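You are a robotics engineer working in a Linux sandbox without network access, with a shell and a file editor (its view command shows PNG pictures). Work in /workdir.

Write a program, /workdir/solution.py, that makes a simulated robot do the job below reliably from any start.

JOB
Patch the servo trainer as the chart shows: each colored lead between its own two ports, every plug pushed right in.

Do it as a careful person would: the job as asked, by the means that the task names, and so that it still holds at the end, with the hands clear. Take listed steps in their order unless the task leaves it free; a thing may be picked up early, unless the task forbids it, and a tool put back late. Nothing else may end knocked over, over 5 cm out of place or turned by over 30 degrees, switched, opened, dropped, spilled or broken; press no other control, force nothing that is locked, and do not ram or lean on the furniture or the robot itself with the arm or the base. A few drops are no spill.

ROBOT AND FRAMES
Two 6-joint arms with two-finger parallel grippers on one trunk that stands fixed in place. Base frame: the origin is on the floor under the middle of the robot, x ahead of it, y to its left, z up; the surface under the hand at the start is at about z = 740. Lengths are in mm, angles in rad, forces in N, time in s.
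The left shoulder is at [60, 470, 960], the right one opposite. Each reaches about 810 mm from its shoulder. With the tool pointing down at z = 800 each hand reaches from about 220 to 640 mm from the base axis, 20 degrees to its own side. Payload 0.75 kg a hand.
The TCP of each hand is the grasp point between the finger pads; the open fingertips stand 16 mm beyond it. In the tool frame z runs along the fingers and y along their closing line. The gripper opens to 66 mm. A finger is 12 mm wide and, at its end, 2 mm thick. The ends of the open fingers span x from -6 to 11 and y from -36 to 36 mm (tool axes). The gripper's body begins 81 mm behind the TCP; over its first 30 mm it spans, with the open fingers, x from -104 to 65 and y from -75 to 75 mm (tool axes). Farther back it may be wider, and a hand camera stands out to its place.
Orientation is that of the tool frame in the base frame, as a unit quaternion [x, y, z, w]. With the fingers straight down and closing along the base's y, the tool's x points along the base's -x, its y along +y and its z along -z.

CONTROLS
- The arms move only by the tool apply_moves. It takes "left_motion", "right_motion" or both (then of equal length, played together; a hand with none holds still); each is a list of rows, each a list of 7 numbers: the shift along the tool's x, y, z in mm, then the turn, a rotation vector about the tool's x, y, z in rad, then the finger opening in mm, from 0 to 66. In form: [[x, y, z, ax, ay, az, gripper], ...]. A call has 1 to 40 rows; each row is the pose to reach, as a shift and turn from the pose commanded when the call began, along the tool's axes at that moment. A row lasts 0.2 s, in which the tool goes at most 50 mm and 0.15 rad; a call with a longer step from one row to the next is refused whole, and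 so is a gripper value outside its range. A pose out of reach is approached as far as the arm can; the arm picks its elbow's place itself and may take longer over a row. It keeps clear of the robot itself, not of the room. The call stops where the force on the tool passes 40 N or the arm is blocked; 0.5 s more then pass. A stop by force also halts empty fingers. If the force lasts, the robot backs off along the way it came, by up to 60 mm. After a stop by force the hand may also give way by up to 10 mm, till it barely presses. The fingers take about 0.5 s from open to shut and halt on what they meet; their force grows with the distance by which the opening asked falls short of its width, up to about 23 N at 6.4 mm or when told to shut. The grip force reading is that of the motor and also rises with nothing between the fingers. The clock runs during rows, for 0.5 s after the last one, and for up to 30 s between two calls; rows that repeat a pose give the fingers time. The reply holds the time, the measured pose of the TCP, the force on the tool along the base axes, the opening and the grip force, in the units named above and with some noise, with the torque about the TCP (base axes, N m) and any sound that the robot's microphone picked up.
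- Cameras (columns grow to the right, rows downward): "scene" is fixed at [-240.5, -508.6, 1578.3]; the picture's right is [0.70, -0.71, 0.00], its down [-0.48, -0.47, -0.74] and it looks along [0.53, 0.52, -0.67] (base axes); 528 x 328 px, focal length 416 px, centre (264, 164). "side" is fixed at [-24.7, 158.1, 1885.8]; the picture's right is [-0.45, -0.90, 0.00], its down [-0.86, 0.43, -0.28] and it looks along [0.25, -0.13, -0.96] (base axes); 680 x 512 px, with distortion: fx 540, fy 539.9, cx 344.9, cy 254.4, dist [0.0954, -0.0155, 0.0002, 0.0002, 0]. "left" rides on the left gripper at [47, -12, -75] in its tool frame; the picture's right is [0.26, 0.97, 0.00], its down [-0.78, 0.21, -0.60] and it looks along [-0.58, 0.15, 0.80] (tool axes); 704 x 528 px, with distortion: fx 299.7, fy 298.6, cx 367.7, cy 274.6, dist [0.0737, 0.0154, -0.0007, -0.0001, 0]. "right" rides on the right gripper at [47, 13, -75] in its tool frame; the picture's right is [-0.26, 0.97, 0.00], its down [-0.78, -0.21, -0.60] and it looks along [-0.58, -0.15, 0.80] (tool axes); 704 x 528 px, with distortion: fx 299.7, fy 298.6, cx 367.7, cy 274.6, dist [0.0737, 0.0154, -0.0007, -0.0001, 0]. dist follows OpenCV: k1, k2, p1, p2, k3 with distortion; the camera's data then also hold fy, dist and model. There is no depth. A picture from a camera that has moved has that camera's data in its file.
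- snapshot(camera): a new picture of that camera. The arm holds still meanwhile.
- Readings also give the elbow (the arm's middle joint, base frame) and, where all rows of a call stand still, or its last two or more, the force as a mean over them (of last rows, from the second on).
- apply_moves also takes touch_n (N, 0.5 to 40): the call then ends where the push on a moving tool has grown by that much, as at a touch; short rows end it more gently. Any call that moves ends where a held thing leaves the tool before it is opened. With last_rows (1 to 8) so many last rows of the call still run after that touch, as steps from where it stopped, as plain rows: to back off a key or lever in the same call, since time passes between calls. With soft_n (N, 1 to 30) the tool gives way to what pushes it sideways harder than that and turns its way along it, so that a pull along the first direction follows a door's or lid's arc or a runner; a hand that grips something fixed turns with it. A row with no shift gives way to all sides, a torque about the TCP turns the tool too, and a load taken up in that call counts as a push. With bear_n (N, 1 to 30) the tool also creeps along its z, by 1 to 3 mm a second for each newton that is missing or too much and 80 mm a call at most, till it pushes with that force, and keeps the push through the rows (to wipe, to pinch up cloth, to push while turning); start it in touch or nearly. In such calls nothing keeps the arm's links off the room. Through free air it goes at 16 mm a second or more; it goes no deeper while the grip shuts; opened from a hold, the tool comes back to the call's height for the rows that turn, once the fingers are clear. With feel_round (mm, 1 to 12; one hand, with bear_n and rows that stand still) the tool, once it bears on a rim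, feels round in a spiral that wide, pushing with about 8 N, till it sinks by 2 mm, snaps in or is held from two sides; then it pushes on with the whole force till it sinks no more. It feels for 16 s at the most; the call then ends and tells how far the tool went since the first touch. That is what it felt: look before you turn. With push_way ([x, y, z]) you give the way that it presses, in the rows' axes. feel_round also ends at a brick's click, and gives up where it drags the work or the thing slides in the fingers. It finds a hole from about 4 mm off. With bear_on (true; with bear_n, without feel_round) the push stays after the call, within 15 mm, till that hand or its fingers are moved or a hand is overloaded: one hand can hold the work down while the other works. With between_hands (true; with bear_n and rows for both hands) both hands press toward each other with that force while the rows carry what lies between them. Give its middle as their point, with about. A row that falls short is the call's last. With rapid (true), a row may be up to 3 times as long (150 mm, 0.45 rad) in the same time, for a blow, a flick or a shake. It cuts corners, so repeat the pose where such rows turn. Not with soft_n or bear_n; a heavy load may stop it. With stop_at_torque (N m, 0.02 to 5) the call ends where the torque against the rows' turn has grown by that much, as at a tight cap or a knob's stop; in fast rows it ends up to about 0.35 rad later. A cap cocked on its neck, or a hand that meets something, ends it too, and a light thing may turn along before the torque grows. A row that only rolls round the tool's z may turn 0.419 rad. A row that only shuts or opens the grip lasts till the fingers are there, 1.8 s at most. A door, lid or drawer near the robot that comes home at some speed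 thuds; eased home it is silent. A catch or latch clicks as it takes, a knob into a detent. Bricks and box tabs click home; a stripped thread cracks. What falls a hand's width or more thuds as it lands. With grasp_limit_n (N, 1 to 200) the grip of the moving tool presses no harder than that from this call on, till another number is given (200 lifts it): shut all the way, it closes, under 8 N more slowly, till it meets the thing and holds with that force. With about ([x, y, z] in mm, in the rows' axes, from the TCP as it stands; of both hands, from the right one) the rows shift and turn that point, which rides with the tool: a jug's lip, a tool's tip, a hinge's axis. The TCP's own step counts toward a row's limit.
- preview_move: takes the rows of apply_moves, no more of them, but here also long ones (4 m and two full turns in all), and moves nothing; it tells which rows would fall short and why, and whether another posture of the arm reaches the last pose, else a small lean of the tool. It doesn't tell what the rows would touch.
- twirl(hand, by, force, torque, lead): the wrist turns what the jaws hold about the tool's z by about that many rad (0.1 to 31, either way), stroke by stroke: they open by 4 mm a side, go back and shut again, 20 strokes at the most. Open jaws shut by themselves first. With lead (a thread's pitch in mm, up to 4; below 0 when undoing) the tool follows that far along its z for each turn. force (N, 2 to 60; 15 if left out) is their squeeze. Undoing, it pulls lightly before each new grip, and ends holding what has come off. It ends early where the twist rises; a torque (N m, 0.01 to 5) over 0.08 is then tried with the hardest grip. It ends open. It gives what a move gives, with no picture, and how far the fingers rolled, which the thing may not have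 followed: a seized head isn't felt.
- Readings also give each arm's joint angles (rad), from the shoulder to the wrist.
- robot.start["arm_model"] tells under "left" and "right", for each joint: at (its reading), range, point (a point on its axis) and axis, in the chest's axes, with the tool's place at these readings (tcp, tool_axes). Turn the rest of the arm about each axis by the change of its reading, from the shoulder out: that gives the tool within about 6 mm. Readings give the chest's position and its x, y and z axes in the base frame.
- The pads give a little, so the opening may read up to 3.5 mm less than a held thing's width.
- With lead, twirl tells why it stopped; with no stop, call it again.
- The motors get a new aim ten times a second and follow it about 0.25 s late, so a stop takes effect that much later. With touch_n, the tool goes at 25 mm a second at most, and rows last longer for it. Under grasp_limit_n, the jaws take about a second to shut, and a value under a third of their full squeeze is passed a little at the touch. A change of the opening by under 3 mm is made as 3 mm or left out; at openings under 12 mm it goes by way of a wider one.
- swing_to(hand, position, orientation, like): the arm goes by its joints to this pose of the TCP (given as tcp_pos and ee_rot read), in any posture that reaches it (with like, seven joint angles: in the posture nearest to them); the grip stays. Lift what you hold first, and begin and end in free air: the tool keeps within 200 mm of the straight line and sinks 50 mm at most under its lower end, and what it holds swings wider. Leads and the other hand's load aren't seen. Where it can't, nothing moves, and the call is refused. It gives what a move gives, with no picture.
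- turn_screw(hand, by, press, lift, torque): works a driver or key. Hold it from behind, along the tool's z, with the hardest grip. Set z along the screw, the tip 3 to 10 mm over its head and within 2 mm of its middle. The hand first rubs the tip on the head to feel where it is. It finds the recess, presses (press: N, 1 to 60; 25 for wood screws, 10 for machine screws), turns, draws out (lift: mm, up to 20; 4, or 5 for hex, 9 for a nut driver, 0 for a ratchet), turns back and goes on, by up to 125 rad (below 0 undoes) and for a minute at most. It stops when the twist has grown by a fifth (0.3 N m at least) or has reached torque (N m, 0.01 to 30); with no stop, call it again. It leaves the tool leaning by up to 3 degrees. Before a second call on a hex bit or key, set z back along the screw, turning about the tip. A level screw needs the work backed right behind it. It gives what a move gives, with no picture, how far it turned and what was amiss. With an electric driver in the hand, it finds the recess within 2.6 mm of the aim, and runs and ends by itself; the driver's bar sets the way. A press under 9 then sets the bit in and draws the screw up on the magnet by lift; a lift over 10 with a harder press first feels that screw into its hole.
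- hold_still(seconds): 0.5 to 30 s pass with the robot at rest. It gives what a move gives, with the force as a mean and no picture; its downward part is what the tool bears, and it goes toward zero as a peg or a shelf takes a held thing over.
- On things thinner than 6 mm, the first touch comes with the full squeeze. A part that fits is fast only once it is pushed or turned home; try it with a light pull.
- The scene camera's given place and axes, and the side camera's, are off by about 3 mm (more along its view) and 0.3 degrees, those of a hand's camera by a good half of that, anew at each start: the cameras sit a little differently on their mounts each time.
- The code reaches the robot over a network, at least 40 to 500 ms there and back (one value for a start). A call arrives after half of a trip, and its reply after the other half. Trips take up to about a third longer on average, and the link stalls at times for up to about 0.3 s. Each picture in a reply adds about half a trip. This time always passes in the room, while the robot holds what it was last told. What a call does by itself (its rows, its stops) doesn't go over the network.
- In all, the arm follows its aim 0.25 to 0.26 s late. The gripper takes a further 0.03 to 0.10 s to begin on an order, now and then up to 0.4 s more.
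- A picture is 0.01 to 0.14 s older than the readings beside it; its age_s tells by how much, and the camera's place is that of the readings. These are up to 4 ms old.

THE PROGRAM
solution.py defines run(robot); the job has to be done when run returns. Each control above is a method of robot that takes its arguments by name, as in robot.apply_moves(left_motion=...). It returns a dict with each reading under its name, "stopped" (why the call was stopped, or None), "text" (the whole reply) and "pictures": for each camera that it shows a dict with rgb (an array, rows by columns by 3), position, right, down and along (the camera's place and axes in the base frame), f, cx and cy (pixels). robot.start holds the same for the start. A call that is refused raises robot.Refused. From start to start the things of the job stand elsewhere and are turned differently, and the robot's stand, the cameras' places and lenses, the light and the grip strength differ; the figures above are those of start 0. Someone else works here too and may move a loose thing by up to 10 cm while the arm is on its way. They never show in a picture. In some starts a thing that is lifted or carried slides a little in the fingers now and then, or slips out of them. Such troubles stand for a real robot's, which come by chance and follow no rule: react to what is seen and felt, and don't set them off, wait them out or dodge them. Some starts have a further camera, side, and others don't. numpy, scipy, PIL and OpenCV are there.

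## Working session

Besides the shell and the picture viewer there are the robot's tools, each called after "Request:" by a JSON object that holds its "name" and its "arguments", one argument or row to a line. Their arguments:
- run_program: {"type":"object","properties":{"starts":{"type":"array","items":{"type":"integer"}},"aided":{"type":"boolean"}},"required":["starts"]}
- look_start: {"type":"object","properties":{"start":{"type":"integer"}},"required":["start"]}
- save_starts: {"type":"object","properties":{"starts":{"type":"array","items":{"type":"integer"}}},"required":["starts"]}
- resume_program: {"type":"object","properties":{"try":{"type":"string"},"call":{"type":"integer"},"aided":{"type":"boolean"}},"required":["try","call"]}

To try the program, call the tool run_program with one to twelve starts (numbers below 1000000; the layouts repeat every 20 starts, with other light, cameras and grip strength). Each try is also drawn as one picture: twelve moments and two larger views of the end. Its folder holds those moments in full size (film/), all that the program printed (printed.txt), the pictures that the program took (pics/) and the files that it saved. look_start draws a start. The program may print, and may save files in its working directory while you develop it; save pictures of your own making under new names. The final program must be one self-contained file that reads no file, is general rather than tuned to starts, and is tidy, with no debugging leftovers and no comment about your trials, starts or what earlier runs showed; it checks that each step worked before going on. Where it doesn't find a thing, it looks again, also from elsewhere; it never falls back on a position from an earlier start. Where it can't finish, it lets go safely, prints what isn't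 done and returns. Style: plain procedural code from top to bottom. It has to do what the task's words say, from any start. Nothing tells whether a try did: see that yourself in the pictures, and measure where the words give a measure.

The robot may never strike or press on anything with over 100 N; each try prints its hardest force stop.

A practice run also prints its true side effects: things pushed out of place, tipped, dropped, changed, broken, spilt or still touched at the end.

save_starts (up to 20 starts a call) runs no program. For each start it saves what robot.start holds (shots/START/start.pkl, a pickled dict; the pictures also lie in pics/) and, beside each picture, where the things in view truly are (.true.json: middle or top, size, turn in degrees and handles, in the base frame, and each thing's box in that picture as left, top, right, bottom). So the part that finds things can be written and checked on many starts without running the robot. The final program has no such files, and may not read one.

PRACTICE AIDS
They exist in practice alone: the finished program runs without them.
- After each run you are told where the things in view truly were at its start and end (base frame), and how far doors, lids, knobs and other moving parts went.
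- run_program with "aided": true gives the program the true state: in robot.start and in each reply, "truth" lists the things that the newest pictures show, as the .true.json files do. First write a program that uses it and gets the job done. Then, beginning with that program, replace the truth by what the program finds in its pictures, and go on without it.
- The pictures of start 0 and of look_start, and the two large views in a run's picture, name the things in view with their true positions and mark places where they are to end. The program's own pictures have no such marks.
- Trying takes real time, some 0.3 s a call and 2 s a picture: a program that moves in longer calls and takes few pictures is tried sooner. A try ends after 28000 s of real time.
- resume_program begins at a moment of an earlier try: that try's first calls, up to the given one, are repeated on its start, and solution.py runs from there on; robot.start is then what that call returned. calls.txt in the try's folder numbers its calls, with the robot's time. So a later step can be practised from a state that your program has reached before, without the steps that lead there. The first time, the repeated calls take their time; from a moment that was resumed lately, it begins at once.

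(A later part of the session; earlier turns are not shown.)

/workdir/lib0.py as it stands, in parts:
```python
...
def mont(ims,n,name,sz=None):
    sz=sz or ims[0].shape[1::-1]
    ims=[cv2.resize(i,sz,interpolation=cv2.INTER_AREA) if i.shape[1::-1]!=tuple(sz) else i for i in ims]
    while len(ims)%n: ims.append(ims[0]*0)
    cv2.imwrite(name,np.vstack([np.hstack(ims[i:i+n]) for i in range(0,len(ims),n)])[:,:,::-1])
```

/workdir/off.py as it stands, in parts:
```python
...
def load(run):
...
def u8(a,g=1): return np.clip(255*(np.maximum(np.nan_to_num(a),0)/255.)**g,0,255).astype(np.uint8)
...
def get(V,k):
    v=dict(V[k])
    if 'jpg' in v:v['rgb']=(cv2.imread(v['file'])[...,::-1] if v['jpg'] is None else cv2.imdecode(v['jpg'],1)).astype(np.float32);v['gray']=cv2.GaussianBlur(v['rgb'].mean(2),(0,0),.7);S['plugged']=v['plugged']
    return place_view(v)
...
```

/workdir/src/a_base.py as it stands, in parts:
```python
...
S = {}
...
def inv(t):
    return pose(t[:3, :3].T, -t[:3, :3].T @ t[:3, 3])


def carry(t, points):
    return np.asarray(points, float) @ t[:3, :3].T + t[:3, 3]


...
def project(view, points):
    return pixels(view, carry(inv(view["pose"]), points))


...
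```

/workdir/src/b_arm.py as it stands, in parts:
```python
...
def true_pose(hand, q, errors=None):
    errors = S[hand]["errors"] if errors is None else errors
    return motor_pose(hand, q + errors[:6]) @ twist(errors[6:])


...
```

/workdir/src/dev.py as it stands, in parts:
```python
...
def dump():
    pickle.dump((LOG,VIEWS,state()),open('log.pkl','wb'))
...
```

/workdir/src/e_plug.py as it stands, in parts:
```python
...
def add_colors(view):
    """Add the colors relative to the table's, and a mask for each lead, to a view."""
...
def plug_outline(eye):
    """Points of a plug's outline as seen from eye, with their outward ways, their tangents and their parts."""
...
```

```bash
cd /workdir; ctx(){ awk -v a=$2 -v b=$3 '{n=substr($1,2)+0; if(n>=a&&n<=b) print}' runs/020_start$1/log.txt | cut -c1-260; echo ------; }; ctx 67 505 560; ctx 67 650 700; ctx 69 680 712; ctx 72 525 560
```

```text
[509 v75] search done; missing set()
[509 v75] JOB yellow (-72,-203,7.0,76) -> 3 right (-3, 25, 0, 0) 10.6 False False -157.0
[511 v76] hover (-73,-201,6.9,76) h48 s1.00 e24 r9 p15 t5 ((-3, 25, 0, 0), np.float64(10.6)) True
[516 v76] grip [ 0.1 -0.1  0.2] 12.8 [-0.2 -0.7  5.7]
[518 v76] lay down at (-135,-120,8.0,30)
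[529 v78] search done; missing set()
[529 v78] JOB green (-154,-311,7.0,-85) -> 10 right (-3, 25, 0, 0) 3.4 True False -107.0
[531 v79] hover (-155,-310,6.7,-85) h41 s0.85 e18 r6 p11 t4 ((-3, 25, 0, 0), np.float32(5.1)) True
[536 v79] grip [-0.8  3.6  2.1] 14.4 [-1.5 -3.   9.4]
[540 v80]    other h9 s0.26 e7 r7 p6 t4 26 16
[540 v80] grip check h9 s0.26 e7 r7 p6 t4 26 [ 0.6 -0.2  0.4] [  0.6 -17.5   0.2] tip [-1.5 -0.1 14.6]
[541 v80] THUD thud
[543 v81] lay down at (-135,-200,8.0,0)
[543 v81] lay down at (-155,-311,5.1,-85)
[549 v82] search done; missing set()
[549 v82] JOB black (-204,42,7.0,111) -> 9 right (-3, 35, 0, 0) 6.3 True False -107.0
[551 v83] hover (-207,44,6.8,115) h45 s0.96 e23 r8 p12 t5 ((-3, 35, -10, 0), np.float64(6.8)) False
[553 v84] hover (-207,44,6.8,115) h42 s0.89 e21 r7 p14 t5 ((-3, 35, 0, 0), np.float64(6.7)) True
[558 v84] grip [ 0.3 -0.5  2.4] 13.1 [ 2.4  5.7 -0.2]
------
[661 v92] creep snap 0:9.6,0.0,2.3/12 3:9.7,0.3,1.7/16 6:10.5,0.0,1.3/15 6:10.9,0.1,1.3/16 9:15.1,0.0,0.9/15 5:17.6,-0.0,0.4/17 5:18.9,0.0,-0.1/18 5:19.2,0.0,-0.2/18 8:19.2,-0.0,-0.8/23 11:19.3,-0.1,-0.9/10 14:20.0,0.2,-0.5/10 17:21.8,-0.0,0.2/20 17:24.0,-0.2,
[667 v93] search done; missing set()
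[667 v93] JOB yellow (-125,-90,7.0,131) -> 3 left (-3, 5, 0, 0) 8.5 True False -157.0
[672 v94] hover (-127,-91,8.0,129) h34 s0.71 e15 r7 p6 t1 ((4, 15, -10, 0), np.float64(14.8)) False
[674 v95] hover (-127,-90,7.2,129) h31 s0.67 e16 r7 p10 t0 ((-3, 5, -10, 0), np.float64(13.4)) True
[679 v95] grip [-2.5 -1.  -2. ] 13.4 [  4.9 -10.1   4. ]
[682 v95] THUD thud
[682 v95] STOP stopped in row 16 (left hand): the force on the tool passed its limit at 40 N (the readings are from after the stop); the commanded pose is now the measured one ['heard: thud']
[682 v95] lay down at (-190,120,8.0,90)
[682 v95] lay down at (-129,-89,9.3,129)
[688 v96] search done; missing set()
[688 v96] JOB yellow (-104,-53,7.0,172) -> 3 left (-3, 15, 0, 0) 3.3 True False -157.0
[690 v97] hover (-109,-53,6.3,171) h38 s0.83 e16 r4 p4 t1 ((-3, 15, 0, 0), np.float64(5.8)) True
[695 v97] grip [1.8 0.4 1.5] 14.4 [ 3.  -3.9  0.3]
[700 v98]    other h12 s0.44 e12 r2 p3 t2 29 19
[700 v98] grip check h12 s0.44 e12 r2 p3 t2 29 [9.3 0.  0.2] [-1.4 -3.2  0.1] tip [9.2 0.1 2.8]
------
[684 v87] search done; missing set()
[684 v87] JOB black (-154,130,7.0,-84) -> 9 left (4, 25, 0, 180) 11.6 False False -207.0
[686 v88] hover (-156,128,7.1,-84) h28 s0.67 e16 r9 p7 t0 ((-3, 25, 0, 180), np.float64(16.8)) True
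[691 v88] grip [-0.6 -1.3 -0.6] 12.9 [-3.5  3.6  4. ]
[693 v88] lay down at (-160,-120,10.6,180)
[701 v88] THUD thud
------
[530 v68] search done; missing set()
[530 v68] JOB black (-130,202,7.0,-102) -> 9 left (-3, 25, 0, 0) 10.0 False False -157.0
[532 v69] hover (-130,207,10.2,-102) h26 s0.54 e10 r2 p6 t5 ((4, 25, 0, 0), np.float32(12.8)) True
[537 v69] grip [-0.1  0.2  0.2] 13.0 [-5.4  2.3  2.7]
[539 v69] lay down at (-190,-80,8.0,-90)
[547 v69] THUD thud
[550 v70] search done; missing set()
[550 v70] JOB black (-196,-83,6.9,-95) -> 9 right (-3, 15, 0, 0) 3.7 True False -107.0
[552 v71] hover (-198,-82,6.8,-97) h40 s0.83 e22 r9 p2 t2 ((-3, 15, 0, 0), np.float64(6.5)) True
[557 v71] grip [-0.5 -1.1  1.1] 13.0 [ 7.3 13.  -0.1]
------
```

```bash
cd /workdir; ctx(){ awk -v a=$2 -v b=$3 '{n=substr($1,2)+0; if(n>=a&&n<=b) print}' runs/020_start$1/log.txt | cut -c1-230; echo ------; }; ctx 74 870 1025
```

```text
[873 v139] creep  0:8.8,-0.8,-1.1/12 0:9.0,-0.9,-0.5/12 3:15.3,3.5,1.3/12 0:18.9,0.9,0.5/13 0:20.2,-2.3,-0.1/13 0:23.0,-1.2,-0.0/-3 0:23.7,-0.8,0.0/13 3:24.3,-0.5,0.5/16 6:24.7,-0.1,0.2/11 9:24.9,-0.3,0.0/13 12:24.9,-0.4,0.1/23 15
[875 v140] seated yellow 21.2 h10 s0.32 e9 r8 p4 t1
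[881 v141] socket 311 0.82 [ 0.2 -0.   0. ]
[881 v141] seated yellow 26.6 h5 s0.11 e5 r0 p3 t0
[883 v142] socket 294 0.84 [ 0.  -0.1  0.1]
[883 v142] seated yellow 30.0 h0 s0.00 e0 r0 p4 t0
[885 v143] socket 265 0.82 [ 0.1 -0.1 -0.1]
[885 v143] seated yellow 27.4 h5 s0.10 e5 r0 p6 t4
[887 v144] search done; missing set()
[887 v144] JOB yellow (-70,30,7.0,-15) -> 4 left (-3, 25, 0, 0) 0.9 True False -107.0
[889 v145] hover (-69,29,6.2,-15) h41 s0.89 e17 r5 p9 t0 ((-3, 25, 0, 0), np.float64(1.0)) True
[894 v145] grip [ 1.4 -1.9  1.5] 14.4 [-4.5  6.7  4.9]
[897 v145] STOP stopped in row 4 (left hand): the force on the tool passed its limit at 40 N (the readings are from after the stop); the commanded pose is now the measured one []
[897 v145] lay down at (-135,40,8.0,0)
[899 v145] STOP stopped in row 4 (left hand): the force on the tool passed its limit at 40 N (the readings are from after the stop); the commanded pose is now the measured one []
[899 v145] lay down at (-70,30,4.7,-15)
[909 v146] search done; missing set()
[909 v146] JOB yellow (-62,25,7.0,-15) -> 4 left (-3, 25, -10, 0) 4.8 True False -107.0
[911 v147] hover (-66,26,10.5,-16) h28 s0.58 e11 r1 p6 t0 ((-9, 25, 0, 0), np.float64(5.2)) True
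[916 v147] grip [ 0.5 -0.5  0.1] 14.4 [-5.   6.9  4.2]
[919 v147] STOP stopped in row 6 (left hand): the force on the tool passed its limit at 40 N (the readings are from after the stop); the commanded pose is now the measured one []
[919 v147] lay down at (-135,40,8.0,-0)
[921 v147] STOP stopped in row 3 (left hand): the force on the tool passed its limit at 40 N (the readings are from after the stop); the commanded pose is now the measured one []
[921 v147] lay down at (-66,26,10.5,-16)
[931 v148] search done; missing set()
[931 v148] JOB yellow (-62,18,7.0,-19) -> 4 left (-9, 25, 0, 0) 4.9 True False -107.0
[933 v149] hover (-64,17,7.2,-20) h29 s0.62 e15 r5 p3 t2 ((-9, 25, 0, 0), np.float64(7.4)) True
[938 v149] grip [ 0.8 -1.7  1. ] 14.2 [-4.5  7.7  3.6]
[942 v150]    other h11 s0.50 e7 r3 p4 t3 25 20
[942 v150] grip check h8 s0.33 e6 r6 p3 t3 20 [-0.7 -0.2 -0.4] [ 1.2  0.  -0. ] tip [-0.7 -0.2 -0.4]
[945 v151]    other h15 s0.68 e13 r4 p5 t5 38 10
[945 v151] grip check h15 s0.68 e13 r4 p5 t5 38 [-2.5 -0.3 -0.2] [-0.1  7.3 -0.1] tip [-2.8 -0.4 -6.1]
[945 v151] ring 28 [ 0.  -0.3  0.5] -0.1
[957 v151] creep  0:-4.0,-0.4,2.0/-0 0:-3.3,-1.2,1.8/5 0:-3.1,-0.3,0.7/7 3:-1.0,1.0,1.3/-5 3:1.7,0.6,2.0/8 3:4.1,0.3,1.8/8 3:5.8,-0.1,1.1/11 3:6.4,-0.1,1.1/8 6:7.9,-0.3,1.0/11
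[971 v151] creep  0:7.8,0.1,0.8/6 3:7.9,-0.1,0.7/11 6:7.9,-0.4,0.7/14 9:8.2,-0.7,0.4/17 12:13.2,-0.3,1.7/11 8:14.0,-0.4,1.9/15 8:14.2,-0.4,1.8/12 11:14.5,-0.5,1.7/17 14:15.8,-0.7,1.5/23 14:16.3,-1.1,1.3/25 17:16.8,-1.5,1.2/28 18:1
[973 v152] seated yellow 18.7 h14 s0.64 e11 r4 p2 t2
[979 v153] socket 317 0.82 [ 0.3 -0.2  0.3]
[979 v153] seated yellow 20.6 h33 s0.70 e16 r5 p6 t1
[992 v153] STOP stopped in row 2 (left hand): the held thing left the tool; the commanded pose is now the measured one []
[992 v153] creep  0:-49.9,-0.5,-0.0/11 3:-49.0,-0.8,-0.4/10 3:-49.0,-0.7,-0.7/8 6:-48.8,-0.7,-1.0/10 9:-48.6,-0.6,-1.1/13 12:-48.5,-0.5,-1.2/8 15:-40.1,1.0,7.0/7 11:-31.5,2.6,10.7/3
[998 v154] socket 308 0.8 [ 0.2 -0.2 -0. ]
[998 v154] seated yellow 28.2 h37 s0.76 e23 r9 p8 t5
[1011 v154] creep snap 0:-40.3,-0.3,0.8/6 0:-40.4,0.2,0.1/7 3:-38.7,0.2,-0.1/10 3:-38.0,0.0,-0.4/13 3:-37.9,-0.1,-0.4/14 6:-37.7,-0.4,-0.6/19 9:-37.7,-0.8,-0.7/16 12:-35.3,-0.5,-0.3/17
[1016 v155] socket 145 0.86 [-0.2  0.2 -0.2]
[1016 v155] seated red 30.0 h45 s0.96 e23 r8 p5 t1
[1016 v155] socket 145 0.86 [-0.1  0.2 -0.3]
[1016 v155] seated red 30.0 h29 s0.83 e15 r0 p8 t5
[1016 v155] socket 143 0.85 [-0.   0.1 -0.4]
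[1016 v155] seated orange 30.3 h21 s0.88 e15 r0 p6 t2
[1016 v155] socket 144 0.85 [ 0.   0.1 -0.4]
[1016 v155] seated yellow 30.0 h0 s0.00 e0 r0 p6 t4
[1018 v156] socket 281 0.83 [0.3 0.2 0.2]
[1018 v156] seated yellow 29.4 h42 s0.86 e22 r7 p4 t0
[1018 v156] socket 280 0.83 [0.3 0.2 0.1]
[1018 v156] seated yellow 30.0 h24 s0.69 e15 r0 p6 t4
[1018 v156] socket 280 0.83 [0.3 0.2 0.1]
[1018 v156] seated green 29.0 h16 s0.73 e13 r0 p3 t2
[1018 v156] socket 282 0.84 [0.2 0.2 0.1]
[1018 v156] seated blue 30.0 h0 s0.00 e0 r0 p4 t3
[1022 v157] socket 337 0.82 [ 0.2 -0.1  0. ]
[1022 v157] seated blue 30.1 h43 s0.90 e24 r9 p2 t1
[1022 v157] socket 334 0.81 [ 0.2 -0.1  0. ]
[1022 v157] seated blue 30.3 h42 s0.91 e22 r7 p5 t4
[1022 v157] socket 332 0.81 [ 0.2 -0.1  0. ]
[1022 v157] seated black 30.1 h40 s0.87 e22 r7 p4 t3
[1022 v157] socket 338 0.82 [ 0.2 -0.1  0. ]
[1022 v157] seated black 29.8 h28 s0.80 e15 r0 p5 t4
[1022 v157] socket 336 0.82 [ 0.1 -0.1  0. ]
[1022 v157] seated green 29.8 h9 s0.82 e9 r0 p4 t2
[1024 v158] socket 159 0.79 [-0.3  0.   0. ]
[1024 v158] seated green 29.9 h40 s0.85 e23 r8 p5 t2
[1024 v158] socket 157 0.78 [-0.2  0.   0.1]
[1024 v158] seated orange 30.0 h44 s0.94 e23 r8 p5 t2
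[1025 v158] END 1469.7 [0, 1, 2, 3, 4, 5, 6, 7, 8, 9, 10, 11] cpu 112 MB 263
------
```

```bash
cd /workdir; cat sh.py; python3 sh.py 020_start74 '139,140,141,144,145,147' 3; awk '{n=substr($1,2)+0; if(n>=819&&n<=873) print}' runs/020_start74/log.txt | cut -c1-330
```

```text
exec(open('off.py').read())
LOG,V=load(sys.argv[1]);ks=eval(sys.argv[2]);n=int(sys.argv[3]) if len(sys.argv)>3 else 3
ims=[]
for k in ks:
    im=u8(get(V,k)['rgb'],.7).copy();cv2.putText(im,f"{k%len(V)} {V[k]['hand'][0]} c{V[k]['call']}",(5,25),0,.8,(255,0,255),2);ims.append(im)
w=min(704,1600//n);mont(ims,n,'v/a.png',(w,w*3//4))
[819 v133] socket 264 0.81 [ 0.  -0.1 -0.2]
[819 v133] seated yellow 27.4 h5 s0.10 e5 r0 p7 t3
[819 v133] TUG yellow [-216.  151.] [54.4 44.1] [-176.7  184.6] left (0, 5, 0, 0) 10.0
[821 v134] cord offset [-7.5 -7.5]
[826 v134] pinched 1.4 [-0.3  0.2 -0.5] [-1.3  1.5  5.2]
[829 v134] pulled 1.4 [-5.6  6.8  3.6]
[837 v136] search done; missing set()
[837 v136] JOB yellow (-282,176,7.0,-174) -> 4 left (-3, 25, 0, 0) 0.7 True False -107.0
[839 v137] hover (-283,174,6.7,-173) h40 s0.85 e20 r5 p5 t0 ((-3, 25, 0, 0), np.float64(0.7)) True
[844 v137] grip [ 1.9 -0.8 -0.2] 13.0 [-1.5  1.7  8.5]
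[848 v138]    other h5 s0.19 e5 r5 p7 t5 22 8
[848 v138] grip check h5 s0.19 e5 r5 p7 t5 22 [ 9.7 -0.  -0.1] [  0.3 -31.4   0.2] tip [ 2.8  0.  24.3]
[851 v139]    other h10 s0.33 e7 r7 p2 t2 21 12
[851 v139] grip check h10 s0.33 e7 r7 p2 t2 21 [-4.8  0.2  0.3] [ -1.  -20.6  -0.2] tip [-7.9  0.1 16.9]
[851 v139] ring 32 [ 0.  -0.5 -1. ] -0.2
[858 v139] creep  0:-0.7,-2.3,2.9/-10 0:-0.2,-0.6,-0.6/11 3:6.2,3.5,2.2/-3 0:8.1,0.2,0.4/11
[873 v139] creep  0:8.8,-0.8,-1.1/12 0:9.0,-0.9,-0.5/12 3:15.3,3.5,1.3/12 0:18.9,0.9,0.5/13 0:20.2,-2.3,-0.1/13 0:23.0,-1.2,-0.0/-3 0:23.7,-0.8,0.0/13 3:24.3,-0.5,0.5/16 6:24.7,-0.1,0.2/11 9:24.9,-0.3,0.0/13 12:24.9,-0.4,0.1/23 15:25.6,-0.2,0.8/29 18:26.1,-0.1,1.1/20 18:26.2,-0.0,1.1/18 18:26.1,-0.2,1.0/21
```

View /workdir/v/a.png

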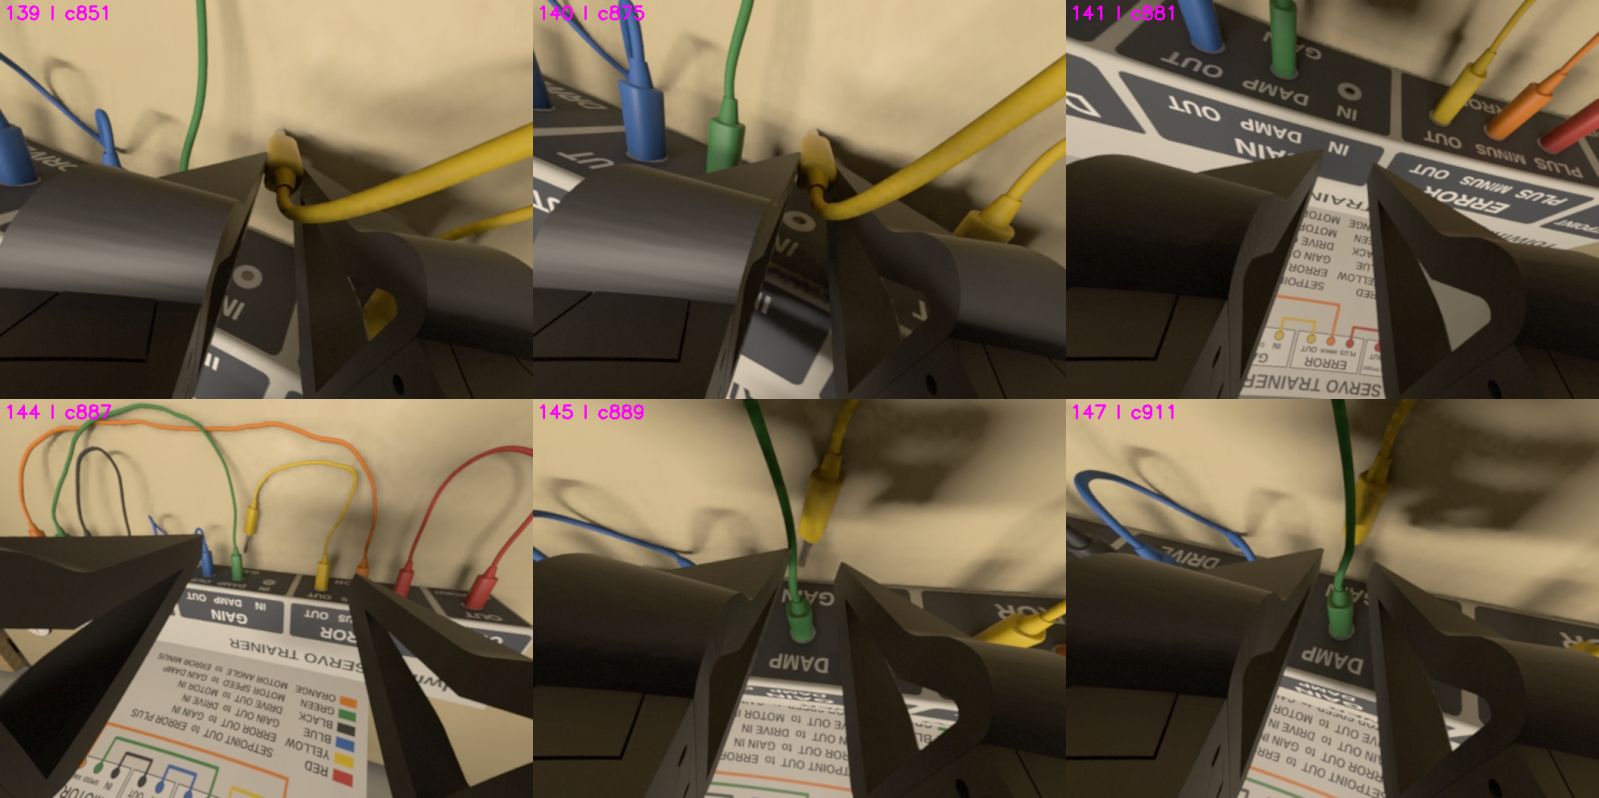

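```bash
cd /workdir; ls runs/020_start67 | head -20; grep -n "blue" runs/020_start67/log.txt | grep -v "search done" | cut -c1-200; cat > t57.py <<'E'
import re,glob
for d in sorted(glob.glob('runs/020*')):
    L=open(d+'/log.txt').read().split('\n');jobs=[];
    for l in L:
        if 'JOB' in l: jobs.append([])
        if jobs: jobs[-1].append(l)
    for j in jobs:
        g=[l for l in j if 'grip check' in l]
        if not g: continue
        op=[l for l in j if '] grip [' in l][0].split(']')[2].split()[0]
        gs=[re.search(r'v(\d+)\] grip check (h\d+ s\S+ e\d+ r\d+ p\d+ t\d+) (\d+) \[.*?\] \[\s*(\S+)\s+(\S+)',l).groups() for l in g]
        txt='\n'.join(j)
        seated=[re.search(r'seated \w+ (\S+) (h\d+)',l).groups() for l in j if 'seated' in l][:3]
        if min(int(x[2]) for x in gs)<36 or len(g)>2 or 'lay down' in txt:
            print(d[-2:],j[0].split()[3],op,' | '.join(f"v{x[0]} {x[1]} w{x[2]} p{x[4]}" for x in gs[:4]),'SNAP' if 'snap' in txt else '','LAY' if 'lay down' in txt else '',seated[:2])
E
python3 t57.py
```

```text
calls.txt
film
film.png
log.pkl
log.txt
pics
printed.txt
solution.py
states.pkl
77:[343 v60] JOB blue (-268,-103,6.9,94) -> 7 right (-3, 15, 20, 0) 19.5 False False -107.0
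83:[368 v63] JOB blue (-158,-42,7.0,61) -> 6 left (-3, 25, 0, 0) 2.7 True False -107.0
92:[415 v67] JOB blue (-224,-184,6.9,-124) -> 7 left (-3, 25, 0, 0) 2.5 True False -107.0
215:[876 v120] seated blue 29.3 h36 s0.95 e15 r0 p8 t4
217:[876 v120] seated blue 29.0 h19 s0.95 e15 r0 p3 t3
60 yellow 12.7 v62 h12 s0.57 e10 r1 p5 t2 w29 p-1.3  LAY []
60 yellow 14.3 v65 h11 s0.41 e11 r0 p3 t1 w26 p-1.5 | v66 h14 s0.48 e13 r0 p5 t4 w36 p-11.3   [('18.2', 'h6'), ('27.1', 'h3')]
61 black 13.5 v69 h12 s0.52 e9 r6 p13 t5 w39 p-0.3 | v70 h10 s0.43 e6 r6 p9 t1 w26 p0. SNAP  []
61 black 13.0 v75 h6 s0.33 e5 r2 p12 t5 w28 p0.2 | v76 h4 s0.21 e4 r2 p9 t3 w20 p-0.1 SNAP  []
61 yellow 13.2 v156 h10 s0.50 e7 r0 p1 t0 w18 p0.7 | v157 h14 s0.70 e9 r0 p2 t2 w27 p1.7   [('25.7', 'h15'), ('26.7', 'h4')]
61 yellow 13.0 v164 h19 s0.66 e15 r4 p5 t2 w41 p-9.5 | v165 h15 s0.50 e12 r3 p4 t3 w34 p0.5   [('25.9', 'h4'), ('27.6', 'h2')]
61 yellow 13.2 v180 h17 s0.65 e11 r4 p2 t1 w31 p0.1 | v181 h19 s0.73 e15 r5 p0 t0 w34 p0.1   [('26.4', 'h5'), ('26.7', 'h5')]
61 yellow 13.2 v188 h16 s0.59 e11 r2 p5 t3 w35 p-0.6 | v189 h22 s0.67 e16 r5 p4 t3 w45 p-19.3   [('30.5', 'h5'), ('26.9', 'h2')]
61 yellow 13.2 v196 h18 s0.60 e16 r4 p5 t3 w42 p-19.6 | v197 h13 s0.42 e11 r2 p3 t3 w30 p-0.5   [('10.9', 'h7'), ('26.5', 'h4')]
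61 yellow 13.2 v204 h19 s0.73 e14 r3 p0 t0 w33 p-0.5 | v205 h20 s0.74 e14 r3 p1 t0 w35 p-0.1   [('29.7', 'h6'), ('26.7', 'h5')]
61 yellow 13.0 v212 h15 s0.58 e13 r5 p4 t3 w35 p0.7 | v213 h17 s0.65 e12 r2 p6 t5 w40 p3.9 | v214 h21 s0.81 e14 r4 p3 t2 w40 p0.5 | v215 h19 s0.70 e12 r3 p7 t3 w41 p-0.7 SNAP  [('21.9', 'h20'), ('22.7', 'h40')]
62 black 14.4 v78 h6 s0.25 e4 r1 p12 t4 w26 p-0.9 | v79 h5 s0.22 e5 r2 p10 t5 w25 p0.4 SNAP  [('15.2', 'h11'), ('11.9', 'h32')]
62 black 13.0 v84 h14 s0.58 e10 r7 p11 t3 w38 p-0.4 | v85 h11 s0.46 e7 r6 p7 t2 w27 p-0.1 SNAP  [('30.1', 'h48'), ('30.0', 'h35')]
65 black 13.0 v82 h14 s0.58 e11 r7 p9 t1 w35 p0.7 | v83 h11 s0.46 e9 r7 p9 t2 w31 p0.1 SNAP  [('29.9', 'h48'), ('30.4', 'h26')]
66 black 12.8 v70 h17 s0.65 e10 r6 p11 t1 w39 p0.6 | v71 h13 s0.50 e7 r7 p7 t0 w27 p0.4 SNAP  []
67 green 14.4 v80 h9 s0.26 e7 r7 p6 t4 w26 p-17.5  LAY []
67 black 13.1 v85 h11 s0.46 e4 r4 p11 t5 w31 p-1.3 | v86 h10 s0.40 e7 r4 p9 t4 w30 p-0.8 SNAP  [('17.9', 'h17'), ('21.4', 'h31')]
67 yellow 14.4 v98 h12 s0.44 e12 r2 p3 t2 w29 p-3.2 | v99 h7 s0.29 e7 r0 p6 t5 w25 p-0.8   [('29.5', 'h7'), ('11.4', 'h9')]
69 red 13.1 v74 h18 s0.53 e15 r4 p5 t4 w42 p-27.6  LAY []
69 red 13.3 v77 h15 s0.54 e12 r4 p4 t2 w33 p-18. | v78 h15 s0.52 e12 r4 p6 t3 w36 p-0.2   [('23.9', 'h2'), ('30.0', 'h0')]
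69 black 14.5 v96 h15 s0.65 e10 r1 p7 t5 w37 p10.5 | v97 h10 s0.42 e7 r1 p12 t5 w34 p-7.7   [('29.2', 'h5'), ('26.8', 'h12')]
69 black 13.1 v114 h18 s0.69 e14 r7 p8 t1 w41 p-1.6 | v115 h16 s0.67 e12 r7 p7 t0 w35 p-0.1 SNAP  [('30.0', 'h42'), ('29.4', 'h33')]
72 orange 13.3 v34 h11 s0.58 e8 r0 p5 t2 w26 p-0.4 | v35 h18 s0.86 e10 r2 p9 t5 w42 p6.1 SNAP  []
72 black 13.0 v78 h13 s0.52 e10 r7 p4 t4 w31 p14.1 | v79 h15 s0.60 e10 r7 p3 t3 w31 p0.4 | v80 h20 s0.77 e14 r7 p12 t5 w51 p-22.5 | v81 h21 s0.81 e15 r7 p11 t1 w48 p-0.8   [('12.8', 'h18'), ('20.4', 'h11')]
72 black 14.3 v88 h7 s0.29 e7 r4 p4 t3 w21 p-1. | v89 h8 s0.33 e8 r4 p8 t4 w28 p-0.9 SNAP  [('22.2', 'h11'), ('18.6', 'h32')]
74 black 13.0 v99 h15 s0.62 e13 r8 p13 t5 w46 p-0. | v100 h10 s0.45 e8 r7 p8 t3 w29 p-0.6 SNAP  []
74 yellow 13.0 v138 h5 s0.19 e5 r5 p7 t5 w22 p-31.4 | v139 h10 s0.33 e7 r7 p2 t2 w21 p-20.6   [('21.2', 'h10'), ('26.6', 'h5')]
74 yellow 14.2 v150 h8 s0.33 e6 r6 p3 t3 w20 p0. | v151 h15 s0.68 e13 r4 p5 t5 w38 p7.3 SNAP  [('18.7', 'h14'), ('20.6', 'h33')]
75 black 12.9 v80 h11 s0.48 e8 r6 p13 t5 w37 p3.3 | v81 h9 s0.39 e8 r6 p10 t2 w29 p-0.2 SNAP  [('19.5', 'h13'), ('27.2', 'h18')]
75 black 12.9 v87 h6 s0.29 e6 r4 p11 t5 w28 p6.7 | v88 h5 s0.23 e5 r3 p8 t5 w23 p-0. SNAP  [('15.6', 'h13'), ('12.1', 'h35')]
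75 yellow 14.4 v99 h9 s0.30 e9 r3 p11 t5 w34 p-0.4 | v100 h10 s0.33 e8 r3 p7 t2 w27 p-0.2 SNAP  [('20.1', 'h14'), ('20.7', 'h27')]
76 black 13.3 v97 h15 s0.62 e11 r8 p10 t4 w40 p7.4 | v98 h12 s0.50 e10 r7 p7 t3 w32 p-0.3 SNAP  []
76 black 15.0 v105 h12 s0.41 e12 r4 p10 t2 w36 p0.4 | v106 h11 s0.38 e11 r3 p9 t3 w34 p0.1   [('19.0', 'h12'), ('27.6', 'h5')]
76 green 13.7 v155 h11 s0.52 e11 r1 p9 t5 w36 p-9.6 | v156 h9 s0.43 e9 r1 p10 t5 w33 p0.6   [('9.0', 'h6'), ('30.7', 'h3')]
76 black 14.8 v184 h17 s0.68 e12 r5 p4 t1 w34 p4.3 | v185 h16 s0.62 e12 r4 p3 t0 w31 p-0. | v186 h17 s0.63 e14 r9 p5 t2 w38 p-2.7 | v187 h18 s0.64 e14 r9 p3 t0 w35 p-2.1 SNAP  [('25.9', 'h18'), ('27.4', 'h38')]
```

```bash
cd /workdir; python3 sh.py 020_start61 '155,156,157,158,159,163,164,165,166,180,181,182' 4; awk '{n=substr($1,2)+0; if(n>=926&&n<=1110) print}' runs/020_start61/log.txt | cut -c1-300
```

```text
[926 v148] travel failed -16.417640595977673
[928 v148] travel failed -26.197584215566735
[943 v154] search done; missing set()
[943 v154] JOB yellow (-300,60,7.0,-178) -> 3 left (-9, 25, 0, 0) 1.6 True False -107.0
[945 v155] hover (-302,60,6.7,-178) h46 s0.96 e22 r7 p2 t0 ((-9, 25, 0, 0), np.float64(2.8)) True
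[950 v155] grip [-0.2  1.2  0.9] 13.2 [ 6.1 -5.3 10.3]
[954 v156]    other h11 s0.58 e8 r0 p2 t2 23 18
[954 v156] grip check h10 s0.50 e7 r0 p1 t0 18 [-1.3  0.1 -0.5] [-0.9  0.7  0. ] tip [-1.3  0.1 -1. ]
[957 v157]    other h14 s0.74 e9 r0 p5 t5 33 27
[957 v157] grip check h14 s0.70 e9 r0 p2 t2 27 [-0.9 -0.1 -0.6] [ 0.2  1.7 -0.1] tip [-0.9 -0.2 -2. ]
[957 v157] ring 26 [ 0.  -0.7 -0.7] -0.0
[982 v157] creep  0:-2.6,0.8,0.7/8 0:-2.5,0.5,-0.1/9 3:-2.5,0.3,-0.4/12 6:-1.6,-0.5,0.3/8 6:-1.5,-0.9,0.6/12 6:-1.5,-1.0,0.9/2 6:-1.0,-1.1,2.0/13 6:-1.0,-1.0,2.3/1 6:-1.0,-1.0,1.8/10 6:-1.1,-0.9,0.9/10 6:-0.9,4.1,0.6/-3 6:-0.1,3.6,2.5/17 6:-0.1,2.2,1.0/21 6:0.4,-1.4,-1.3/18 6:0.4,-1.6,-1.5/17 6:0.6,
[997 v157] creep  0:11.7,-5.6,0.4/8 0:11.8,-5.6,0.2/11 3:13.1,-4.1,2.2/3 3:14.3,-3.9,2.8/4 3:15.2,-3.3,3.0/9 3:15.4,-3.2,3.0/13 6:19.5,-1.8,4.4/12 2:20.4,-1.5,-0.2/11 2:21.4,-2.1,0.1/11 2:23.4,-2.1,2.1/9 2:24.2,-2.6,1.3/11 2:24.9,-2.7,1.6/12 5:28.7,-3.0,3.3/11 1:30.3,-4.4,2.1/12 1:32.7,-5.1,2.5/12
[999 v158] seated yellow 25.7 h15 s0.42 e14 r3 p2 t1
[1005 v159] socket 308 0.88 [ 0.3  0.3 -0.5]
[1005 v159] seated yellow 26.7 h4 s0.09 e4 r0 p4 t0
[1007 v160] socket 296 0.88 [ 0.1 -0.1 -0.6]
[1007 v160] seated yellow 30.0 h0 s0.00 e0 r0 p4 t1
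[1009 v161] socket 315 0.91 [ 0.1  0.  -0.6]
[1009 v161] seated yellow 30.0 h0 s0.00 e0 r0 p4 t0
[1011 v162] search done; missing set()
[1011 v162] JOB yellow (-63,134,7.0,9) -> 3 left (4, 25, 0, 0) 1.3 True False -107.0
[1013 v163] hover (-63,133,6.8,7) h37 s0.77 e16 r3 p1 t0 ((4, 25, 0, 0), np.float64(1.9)) True
[1018 v163] grip [1.7 0.7 0.7] 13.0 [-2.6  1.7  3.5]
[1022 v164]    other h19 s0.66 e15 r4 p5 t2 41 32
[1022 v164] grip check h19 s0.66 e15 r4 p5 t2 41 [ 2.4  0.2 -0.6] [ 0.6 -9.5 -0.1] tip [1.8 0.1 7.1]
[1025 v165]    other h19 s0.66 e15 r5 p4 t3 41 34
[1025 v165] grip check h15 s0.50 e12 r3 p4 t3 34 [-0.4  0.1 -0.1] [1.1 0.5 0. ] tip [-0.4  0.1 -0.5]
[1025 v165] ring 27 [ 0.  -0.4 -0.5] -0.0
[1041 v165] creep  0:-3.8,1.2,0.6/9 0:-3.0,0.0,0.5/8 0:-1.5,-0.2,0.8/8 0:0.2,-0.8,1.3/9 0:2.0,0.3,0.7/8 0:3.9,-0.2,1.2/9 0:5.0,-0.0,1.3/9 0:5.9,0.1,0.3/9 0:6.0,-0.1,-0.5/11 3:6.2,0.1,0.9/8 6:6.9,0.3,1.7/7 6:7.0,0.2,2.0/7 6:7.0,0.2,2.2/6
[1048 v165] creep  0:6.7,0.2,1.4/8 3:7.1,0.1,0.7/13 6:7.3,0.2,0.6/17 9:7.6,0.1,0.7/23 12:7.9,-0.1,1.0/22 15:12.7,2.3,3.5/13 11:22.6,6.2,9.3/13
[1050 v166] seated yellow 25.9 h4 s0.12 e4 r0 p0 t0
[1056 v167] socket 304 0.88 [ 0.3  0.2 -0.4]
[1056 v167] seated yellow 27.6 h2 s0.04 e2 r0 p9 t3
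[1058 v168] socket 294 0.88 [ 0.3 -0.2 -0.6]
[1058 v168] seated yellow 27.1 h2 s0.04 e2 r0 p3 t0
[1060 v169] socket 315 0.91 [-0.2  0.  -0.4]
[1060 v169] seated yellow 30.0 h0 s0.00 e0 r0 p4 t0
[1062 v170] search done; missing set()
[1062 v170] JOB yellow (-65,139,7.0,12) -> 3 left (4, 25, 0, 0) 1.1 True False -107.0
[1064 v171] hover (-66,137,6.8,10) h35 s0.74 e14 r2 p2 t0 ((4, 25, 0, 0), np.float64(1.6)) True
[1069 v171] grip [ 0.1 -1.3  0.5] 13.0 [-6.6  3.6  4.9]
[1073 v172]    other h21 s0.70 e19 r8 p4 t0 44 32
[1073 v172] grip check h21 s0.70 e19 r8 p4 t0 44 [-0.2 -0.1  0.3] [  1.3 -12.    0. ] tip [-1.2 -0.2 10. ]
[1076 v173]    other h16 s0.55 e14 r5 p5 t5 40 40
[1076 v173] grip check h17 s0.59 e15 r5 p4 t4 40 [-0.2 -0.  -0.1] [0.8 0.5 0.1] tip [-0.2  0.1 -0.5]
[1076 v173] ring 28 [ 0.  -0.3 -0.4] -0.0
[1093 v173] creep  0:-2.4,0.4,1.8/9 0:0.3,-2.0,0.2/8 0:1.9,0.7,0.1/7 0:2.8,0.2,-0.1/10 0:2.8,0.1,-0.2/10 3:3.0,0.1,-0.3/12 6:3.7,0.3,0.7/11 6:4.1,-0.0,0.9/9 6:4.7,-0.8,1.7/22 6:4.9,-0.5,2.3/2 6:4.5,-0.3,0.9/8 6:4.4,-0.0,0.5/6 6:4.7,1.8,-0.3/-4 6:7.7,2.2,5.0/6
[1105 v173] creep  0:7.7,1.4,3.1/7 3:8.2,1.2,2.8/11 6:8.4,1.3,2.7/15 9:13.7,1.3,6.5/15 5:15.6,1.2,-0.1/14 5:17.5,1.1,0.4/14 5:19.9,1.3,1.8/14 5:22.6,1.6,1.5/14 5:24.6,1.5,1.3/14 5:26.3,1.8,1.7/14 5:28.7,1.6,0.9/14 5:31.1,1.9,1.1/15
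[1107 v174] seated yellow 27.4 h5 s0.17 e4 r2 p0 t0
```

View /workdir/v/a.png

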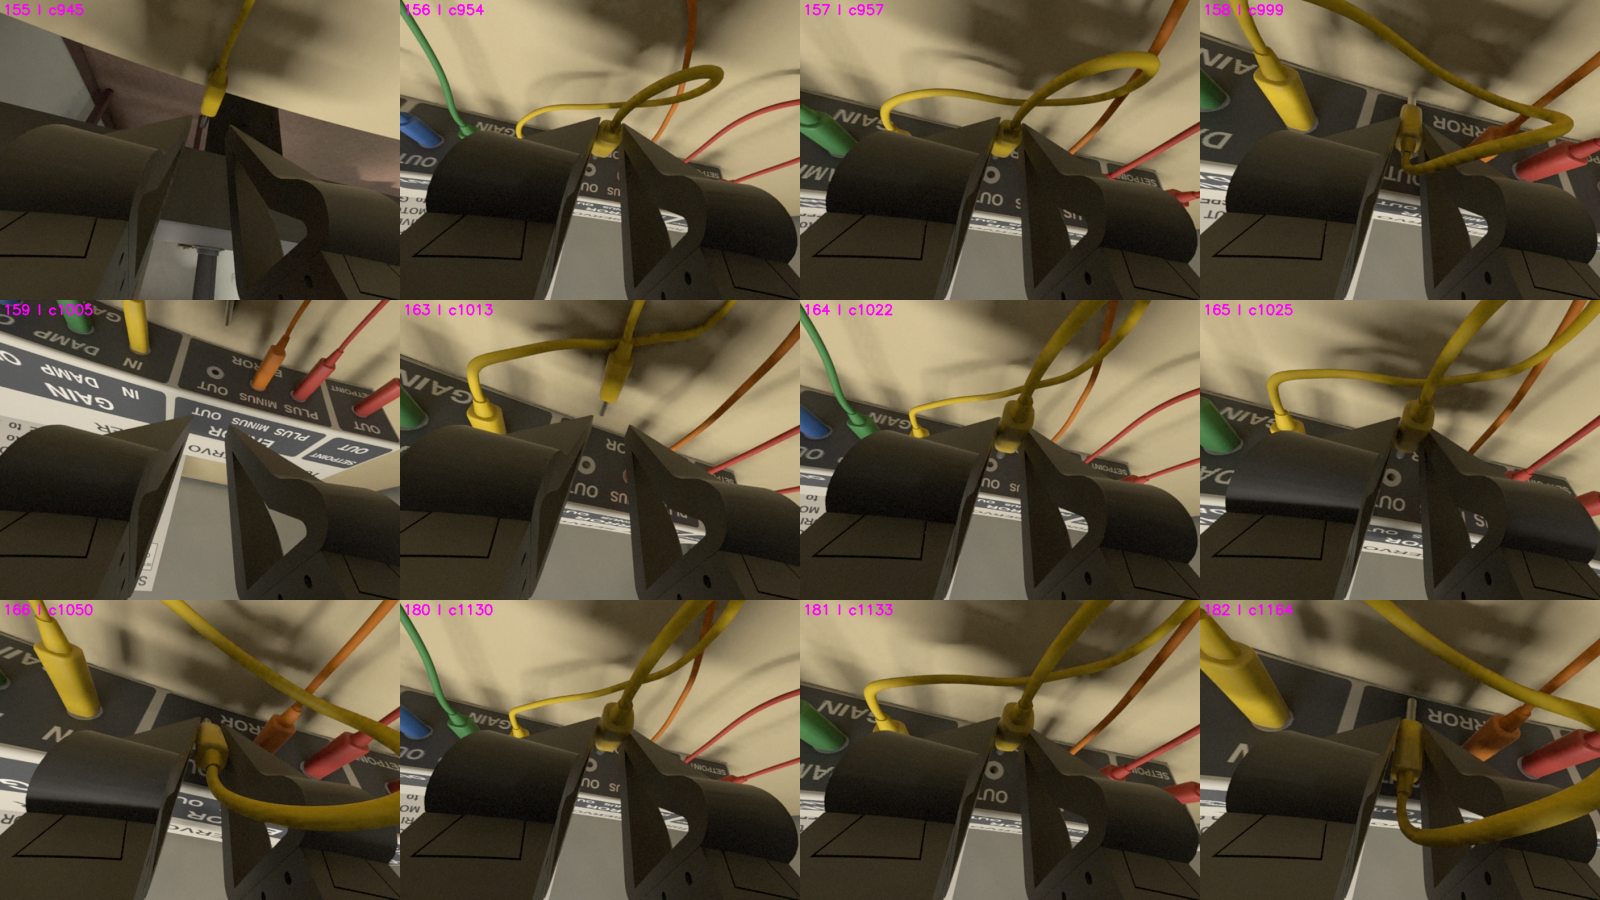

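```bash
cd /workdir; cat t52.py; cat > t58.py <<'E'
exec(open('off.py').read())
LOG,V=load(sys.argv[1]);ks=eval(sys.argv[2]);color=sys.argv[3];ims=[]
for k in ks:
    v=get(V,k);hand=v['hand'];tool=true_pose(hand,v['q'])
    held=V[k+1]['held'] if V[k+1]['hand']==hand else v['held']
    P=tool@held
    c=project(v,carry(P,[8,0,0])).round().astype(int);Z=5;R=50
    im=cv2.resize(u8(v['rgb'][c[1]-R:c[1]+R,c[0]-R+10:c[0]+R-10]*1.3,.6),None,fx=Z,fy=Z,interpolation=cv2.INTER_CUBIC)
    pts=plug_outline((inv(P)@v['pose'])[:3,3])[0]
    pts=np.r_[pts,[(x,0,0) for x in (-27,-22,47)]]
    for u in (project(v,carry(P,pts))-(c-[R-10,R])+.5)*Z: cv2.circle(im,tuple(u.round().astype(int)),1,(255,0,255),-1)
    cv2.putText(im,f"{k} pitch {np.degrees(np.arctan2(-held[2,0],held[0,0])):.0f} {held[:3,3].round(0)}",(5,25),0,.6,(0,255,255),2);ims.append(im)
mont(ims,4,'v/a.png',(400,500))
E
python3 t58.py 020_start61 '156,157,164,165,180,181,212,215' yellow
```

```text
exec(open('off.py').read())
LOG,V=load(sys.argv[1]);ims=[]
_fp=fit_plug
def fit_plug(view,color,*a,**k):
    f=_fp(view,color,*a,**k);print('   fit',where(a[0]),'->',where(f['pose']),brief(f));FITS.append(f);return f
for k,color,guess in eval(sys.argv[2]):
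    v=get(V,k);FITS=[];print(k)
    ps=plugs_on_table(v,[color],[{'color':color,'pose':S['trainer']@shift(guess[0],guess[1],7)@turn('z',guess[2])}])
    print([where(p['pose'])+brief(p) for p in ps])
    im=u8(v['rgb'],.6).copy();m=np.dstack([u8(v['masks'][color]*255)]*3)
    for f in FITS[1::2]:
        pts,tg,n,parts,_=outline_in_view(v,color,f['pose'],2)
        for u in project(v,carry(f['pose'],plug_outline((inv(f['pose'])@v['pose'])[:3,3])[0])): im[int(np.clip(u[1],0,527)),int(np.clip(u[0],0,703))]=(255,0,0);m[int(np.clip(u[1],0,527)),int(np.clip(u[0],0,703))]=(255,0,0)
        for u in tg: im[int(u[1]),int(u[0])]=(0,255,0)
    ims+=[im[:260,200:520],m[:260,200:520]]
mont(ims,2,'v/a.png',(800,650))
```

View /workdir/v/a.png

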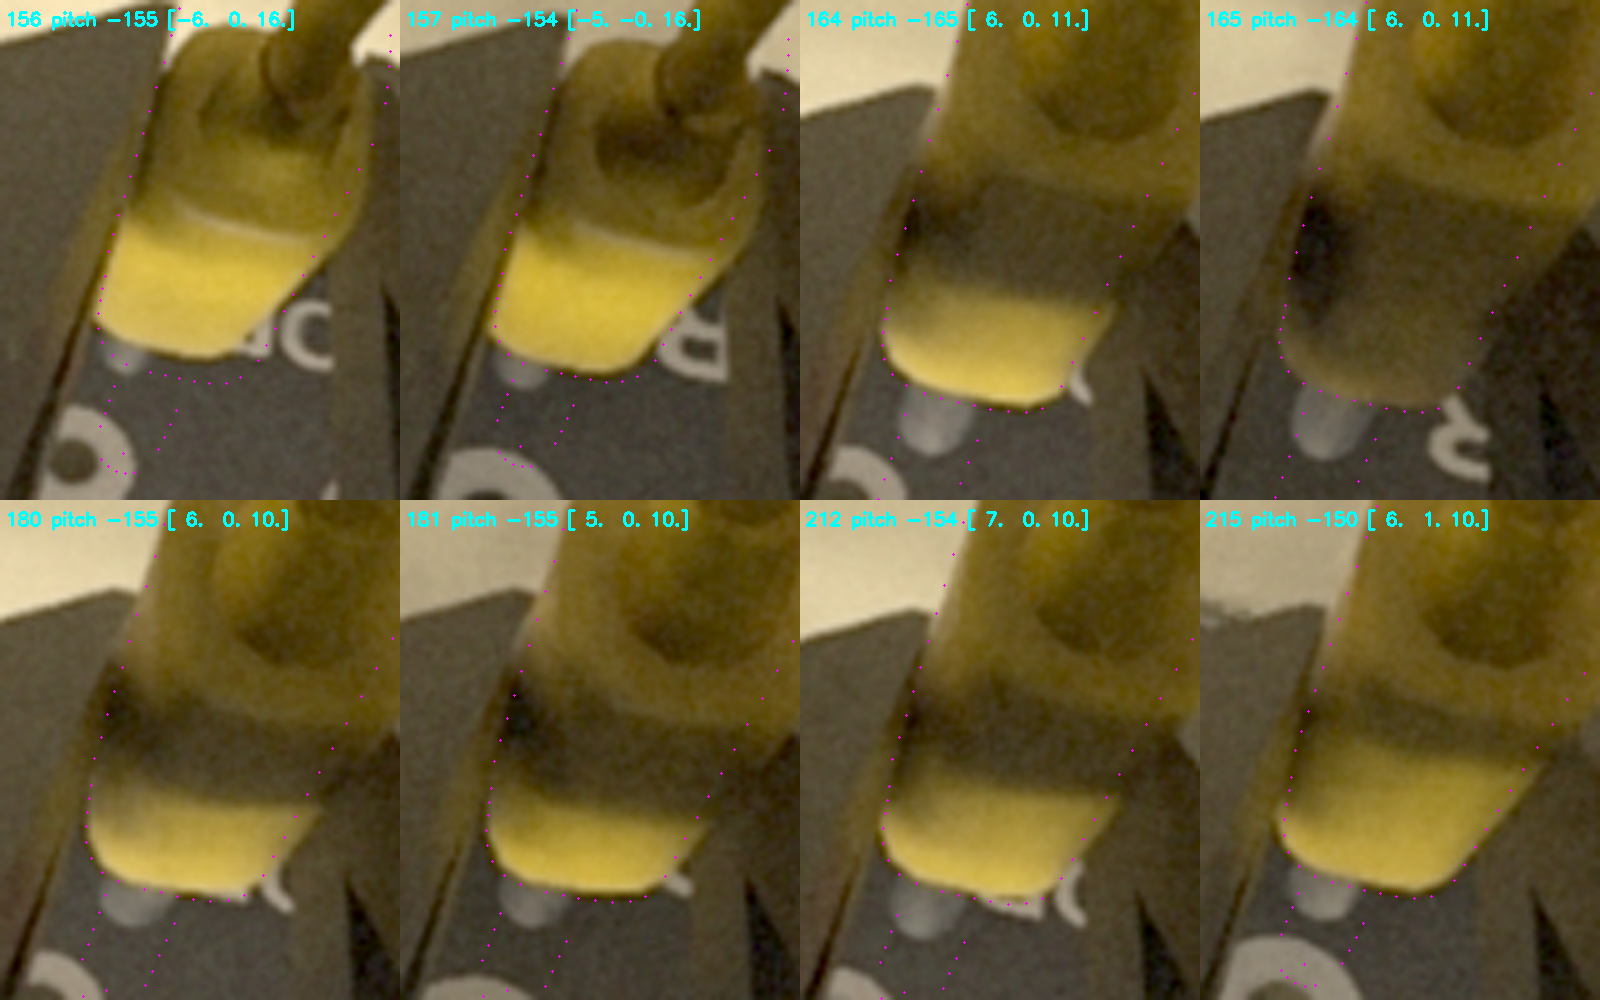

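```bash
cd /workdir; cat > t59.py <<'E'
exec(open('off.py').read())
import re
D=[]
for d in sorted(glob.glob('runs/020*')+glob.glob('runs/019*')):
    try: LOG,V=load(d[5:])
    except Exception as e: print(d,e);continue
    jobs=[]
    for l in open(d+'/log.txt').read().split('\n'):
        if 'JOB' in l: jobs.append([])
        if jobs: jobs[-1].append(l)
    n=0
    for j in jobs:
        color=j[0].split()[3];txt='\n'.join(j)
        g=[(i,int(re.search(r'v(\d+)\]',l).group(1))) for i,l in enumerate(j) if 'grip check' in l]
        for m,(i,k) in enumerate(g):
            if 'file' not in V[k]: continue
            v=get(V,k);add_colors(v);hand=v['hand'];tool=true_pose(hand,v['q'])
            after=V[k+1]['held'] if k+1<len(V) and V[k+1]['hand']==hand else None
            ok=len(g)==2 and 'lay down' not in txt and ('snap' in txt)
            sl=(slice(60,380),slice(230,530))
            D.append(dict(run=d[5:8]+'_'+d[-2:],k=k,color=color,m=m,ok=ok,hand=hand,opening=v['opening'],before=v['held'],after=after,first=V[g[0][1]]['held'],
                rgb=v['rgb'][sl].astype(np.uint8),clear=v['clear'][sl].astype(np.uint8),table=S[hand]['table'],f=v['f'],c=v['c']-[230,60],dist=v['dist'],pose=inv(tool)@v['pose']));n+=1
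    print(d,n,flush=True)
pickle.dump(D,open('inhand.pkl','wb'));print(len(D))
E
time python3 t59.py
```

```text
runs/019_start46 31
runs/020_start60 27
runs/020_start61 44
runs/020_start62 24
runs/020_start65 24
runs/020_start66 24
runs/020_start67 27
runs/020_start69 29
runs/020_start72 28
runs/020_start73 0
runs/020_start74 26
runs/020_start75 24
runs/020_start76 32
340
real	0m36.653s
user	0m35.152s
sys	0m0.986s
```

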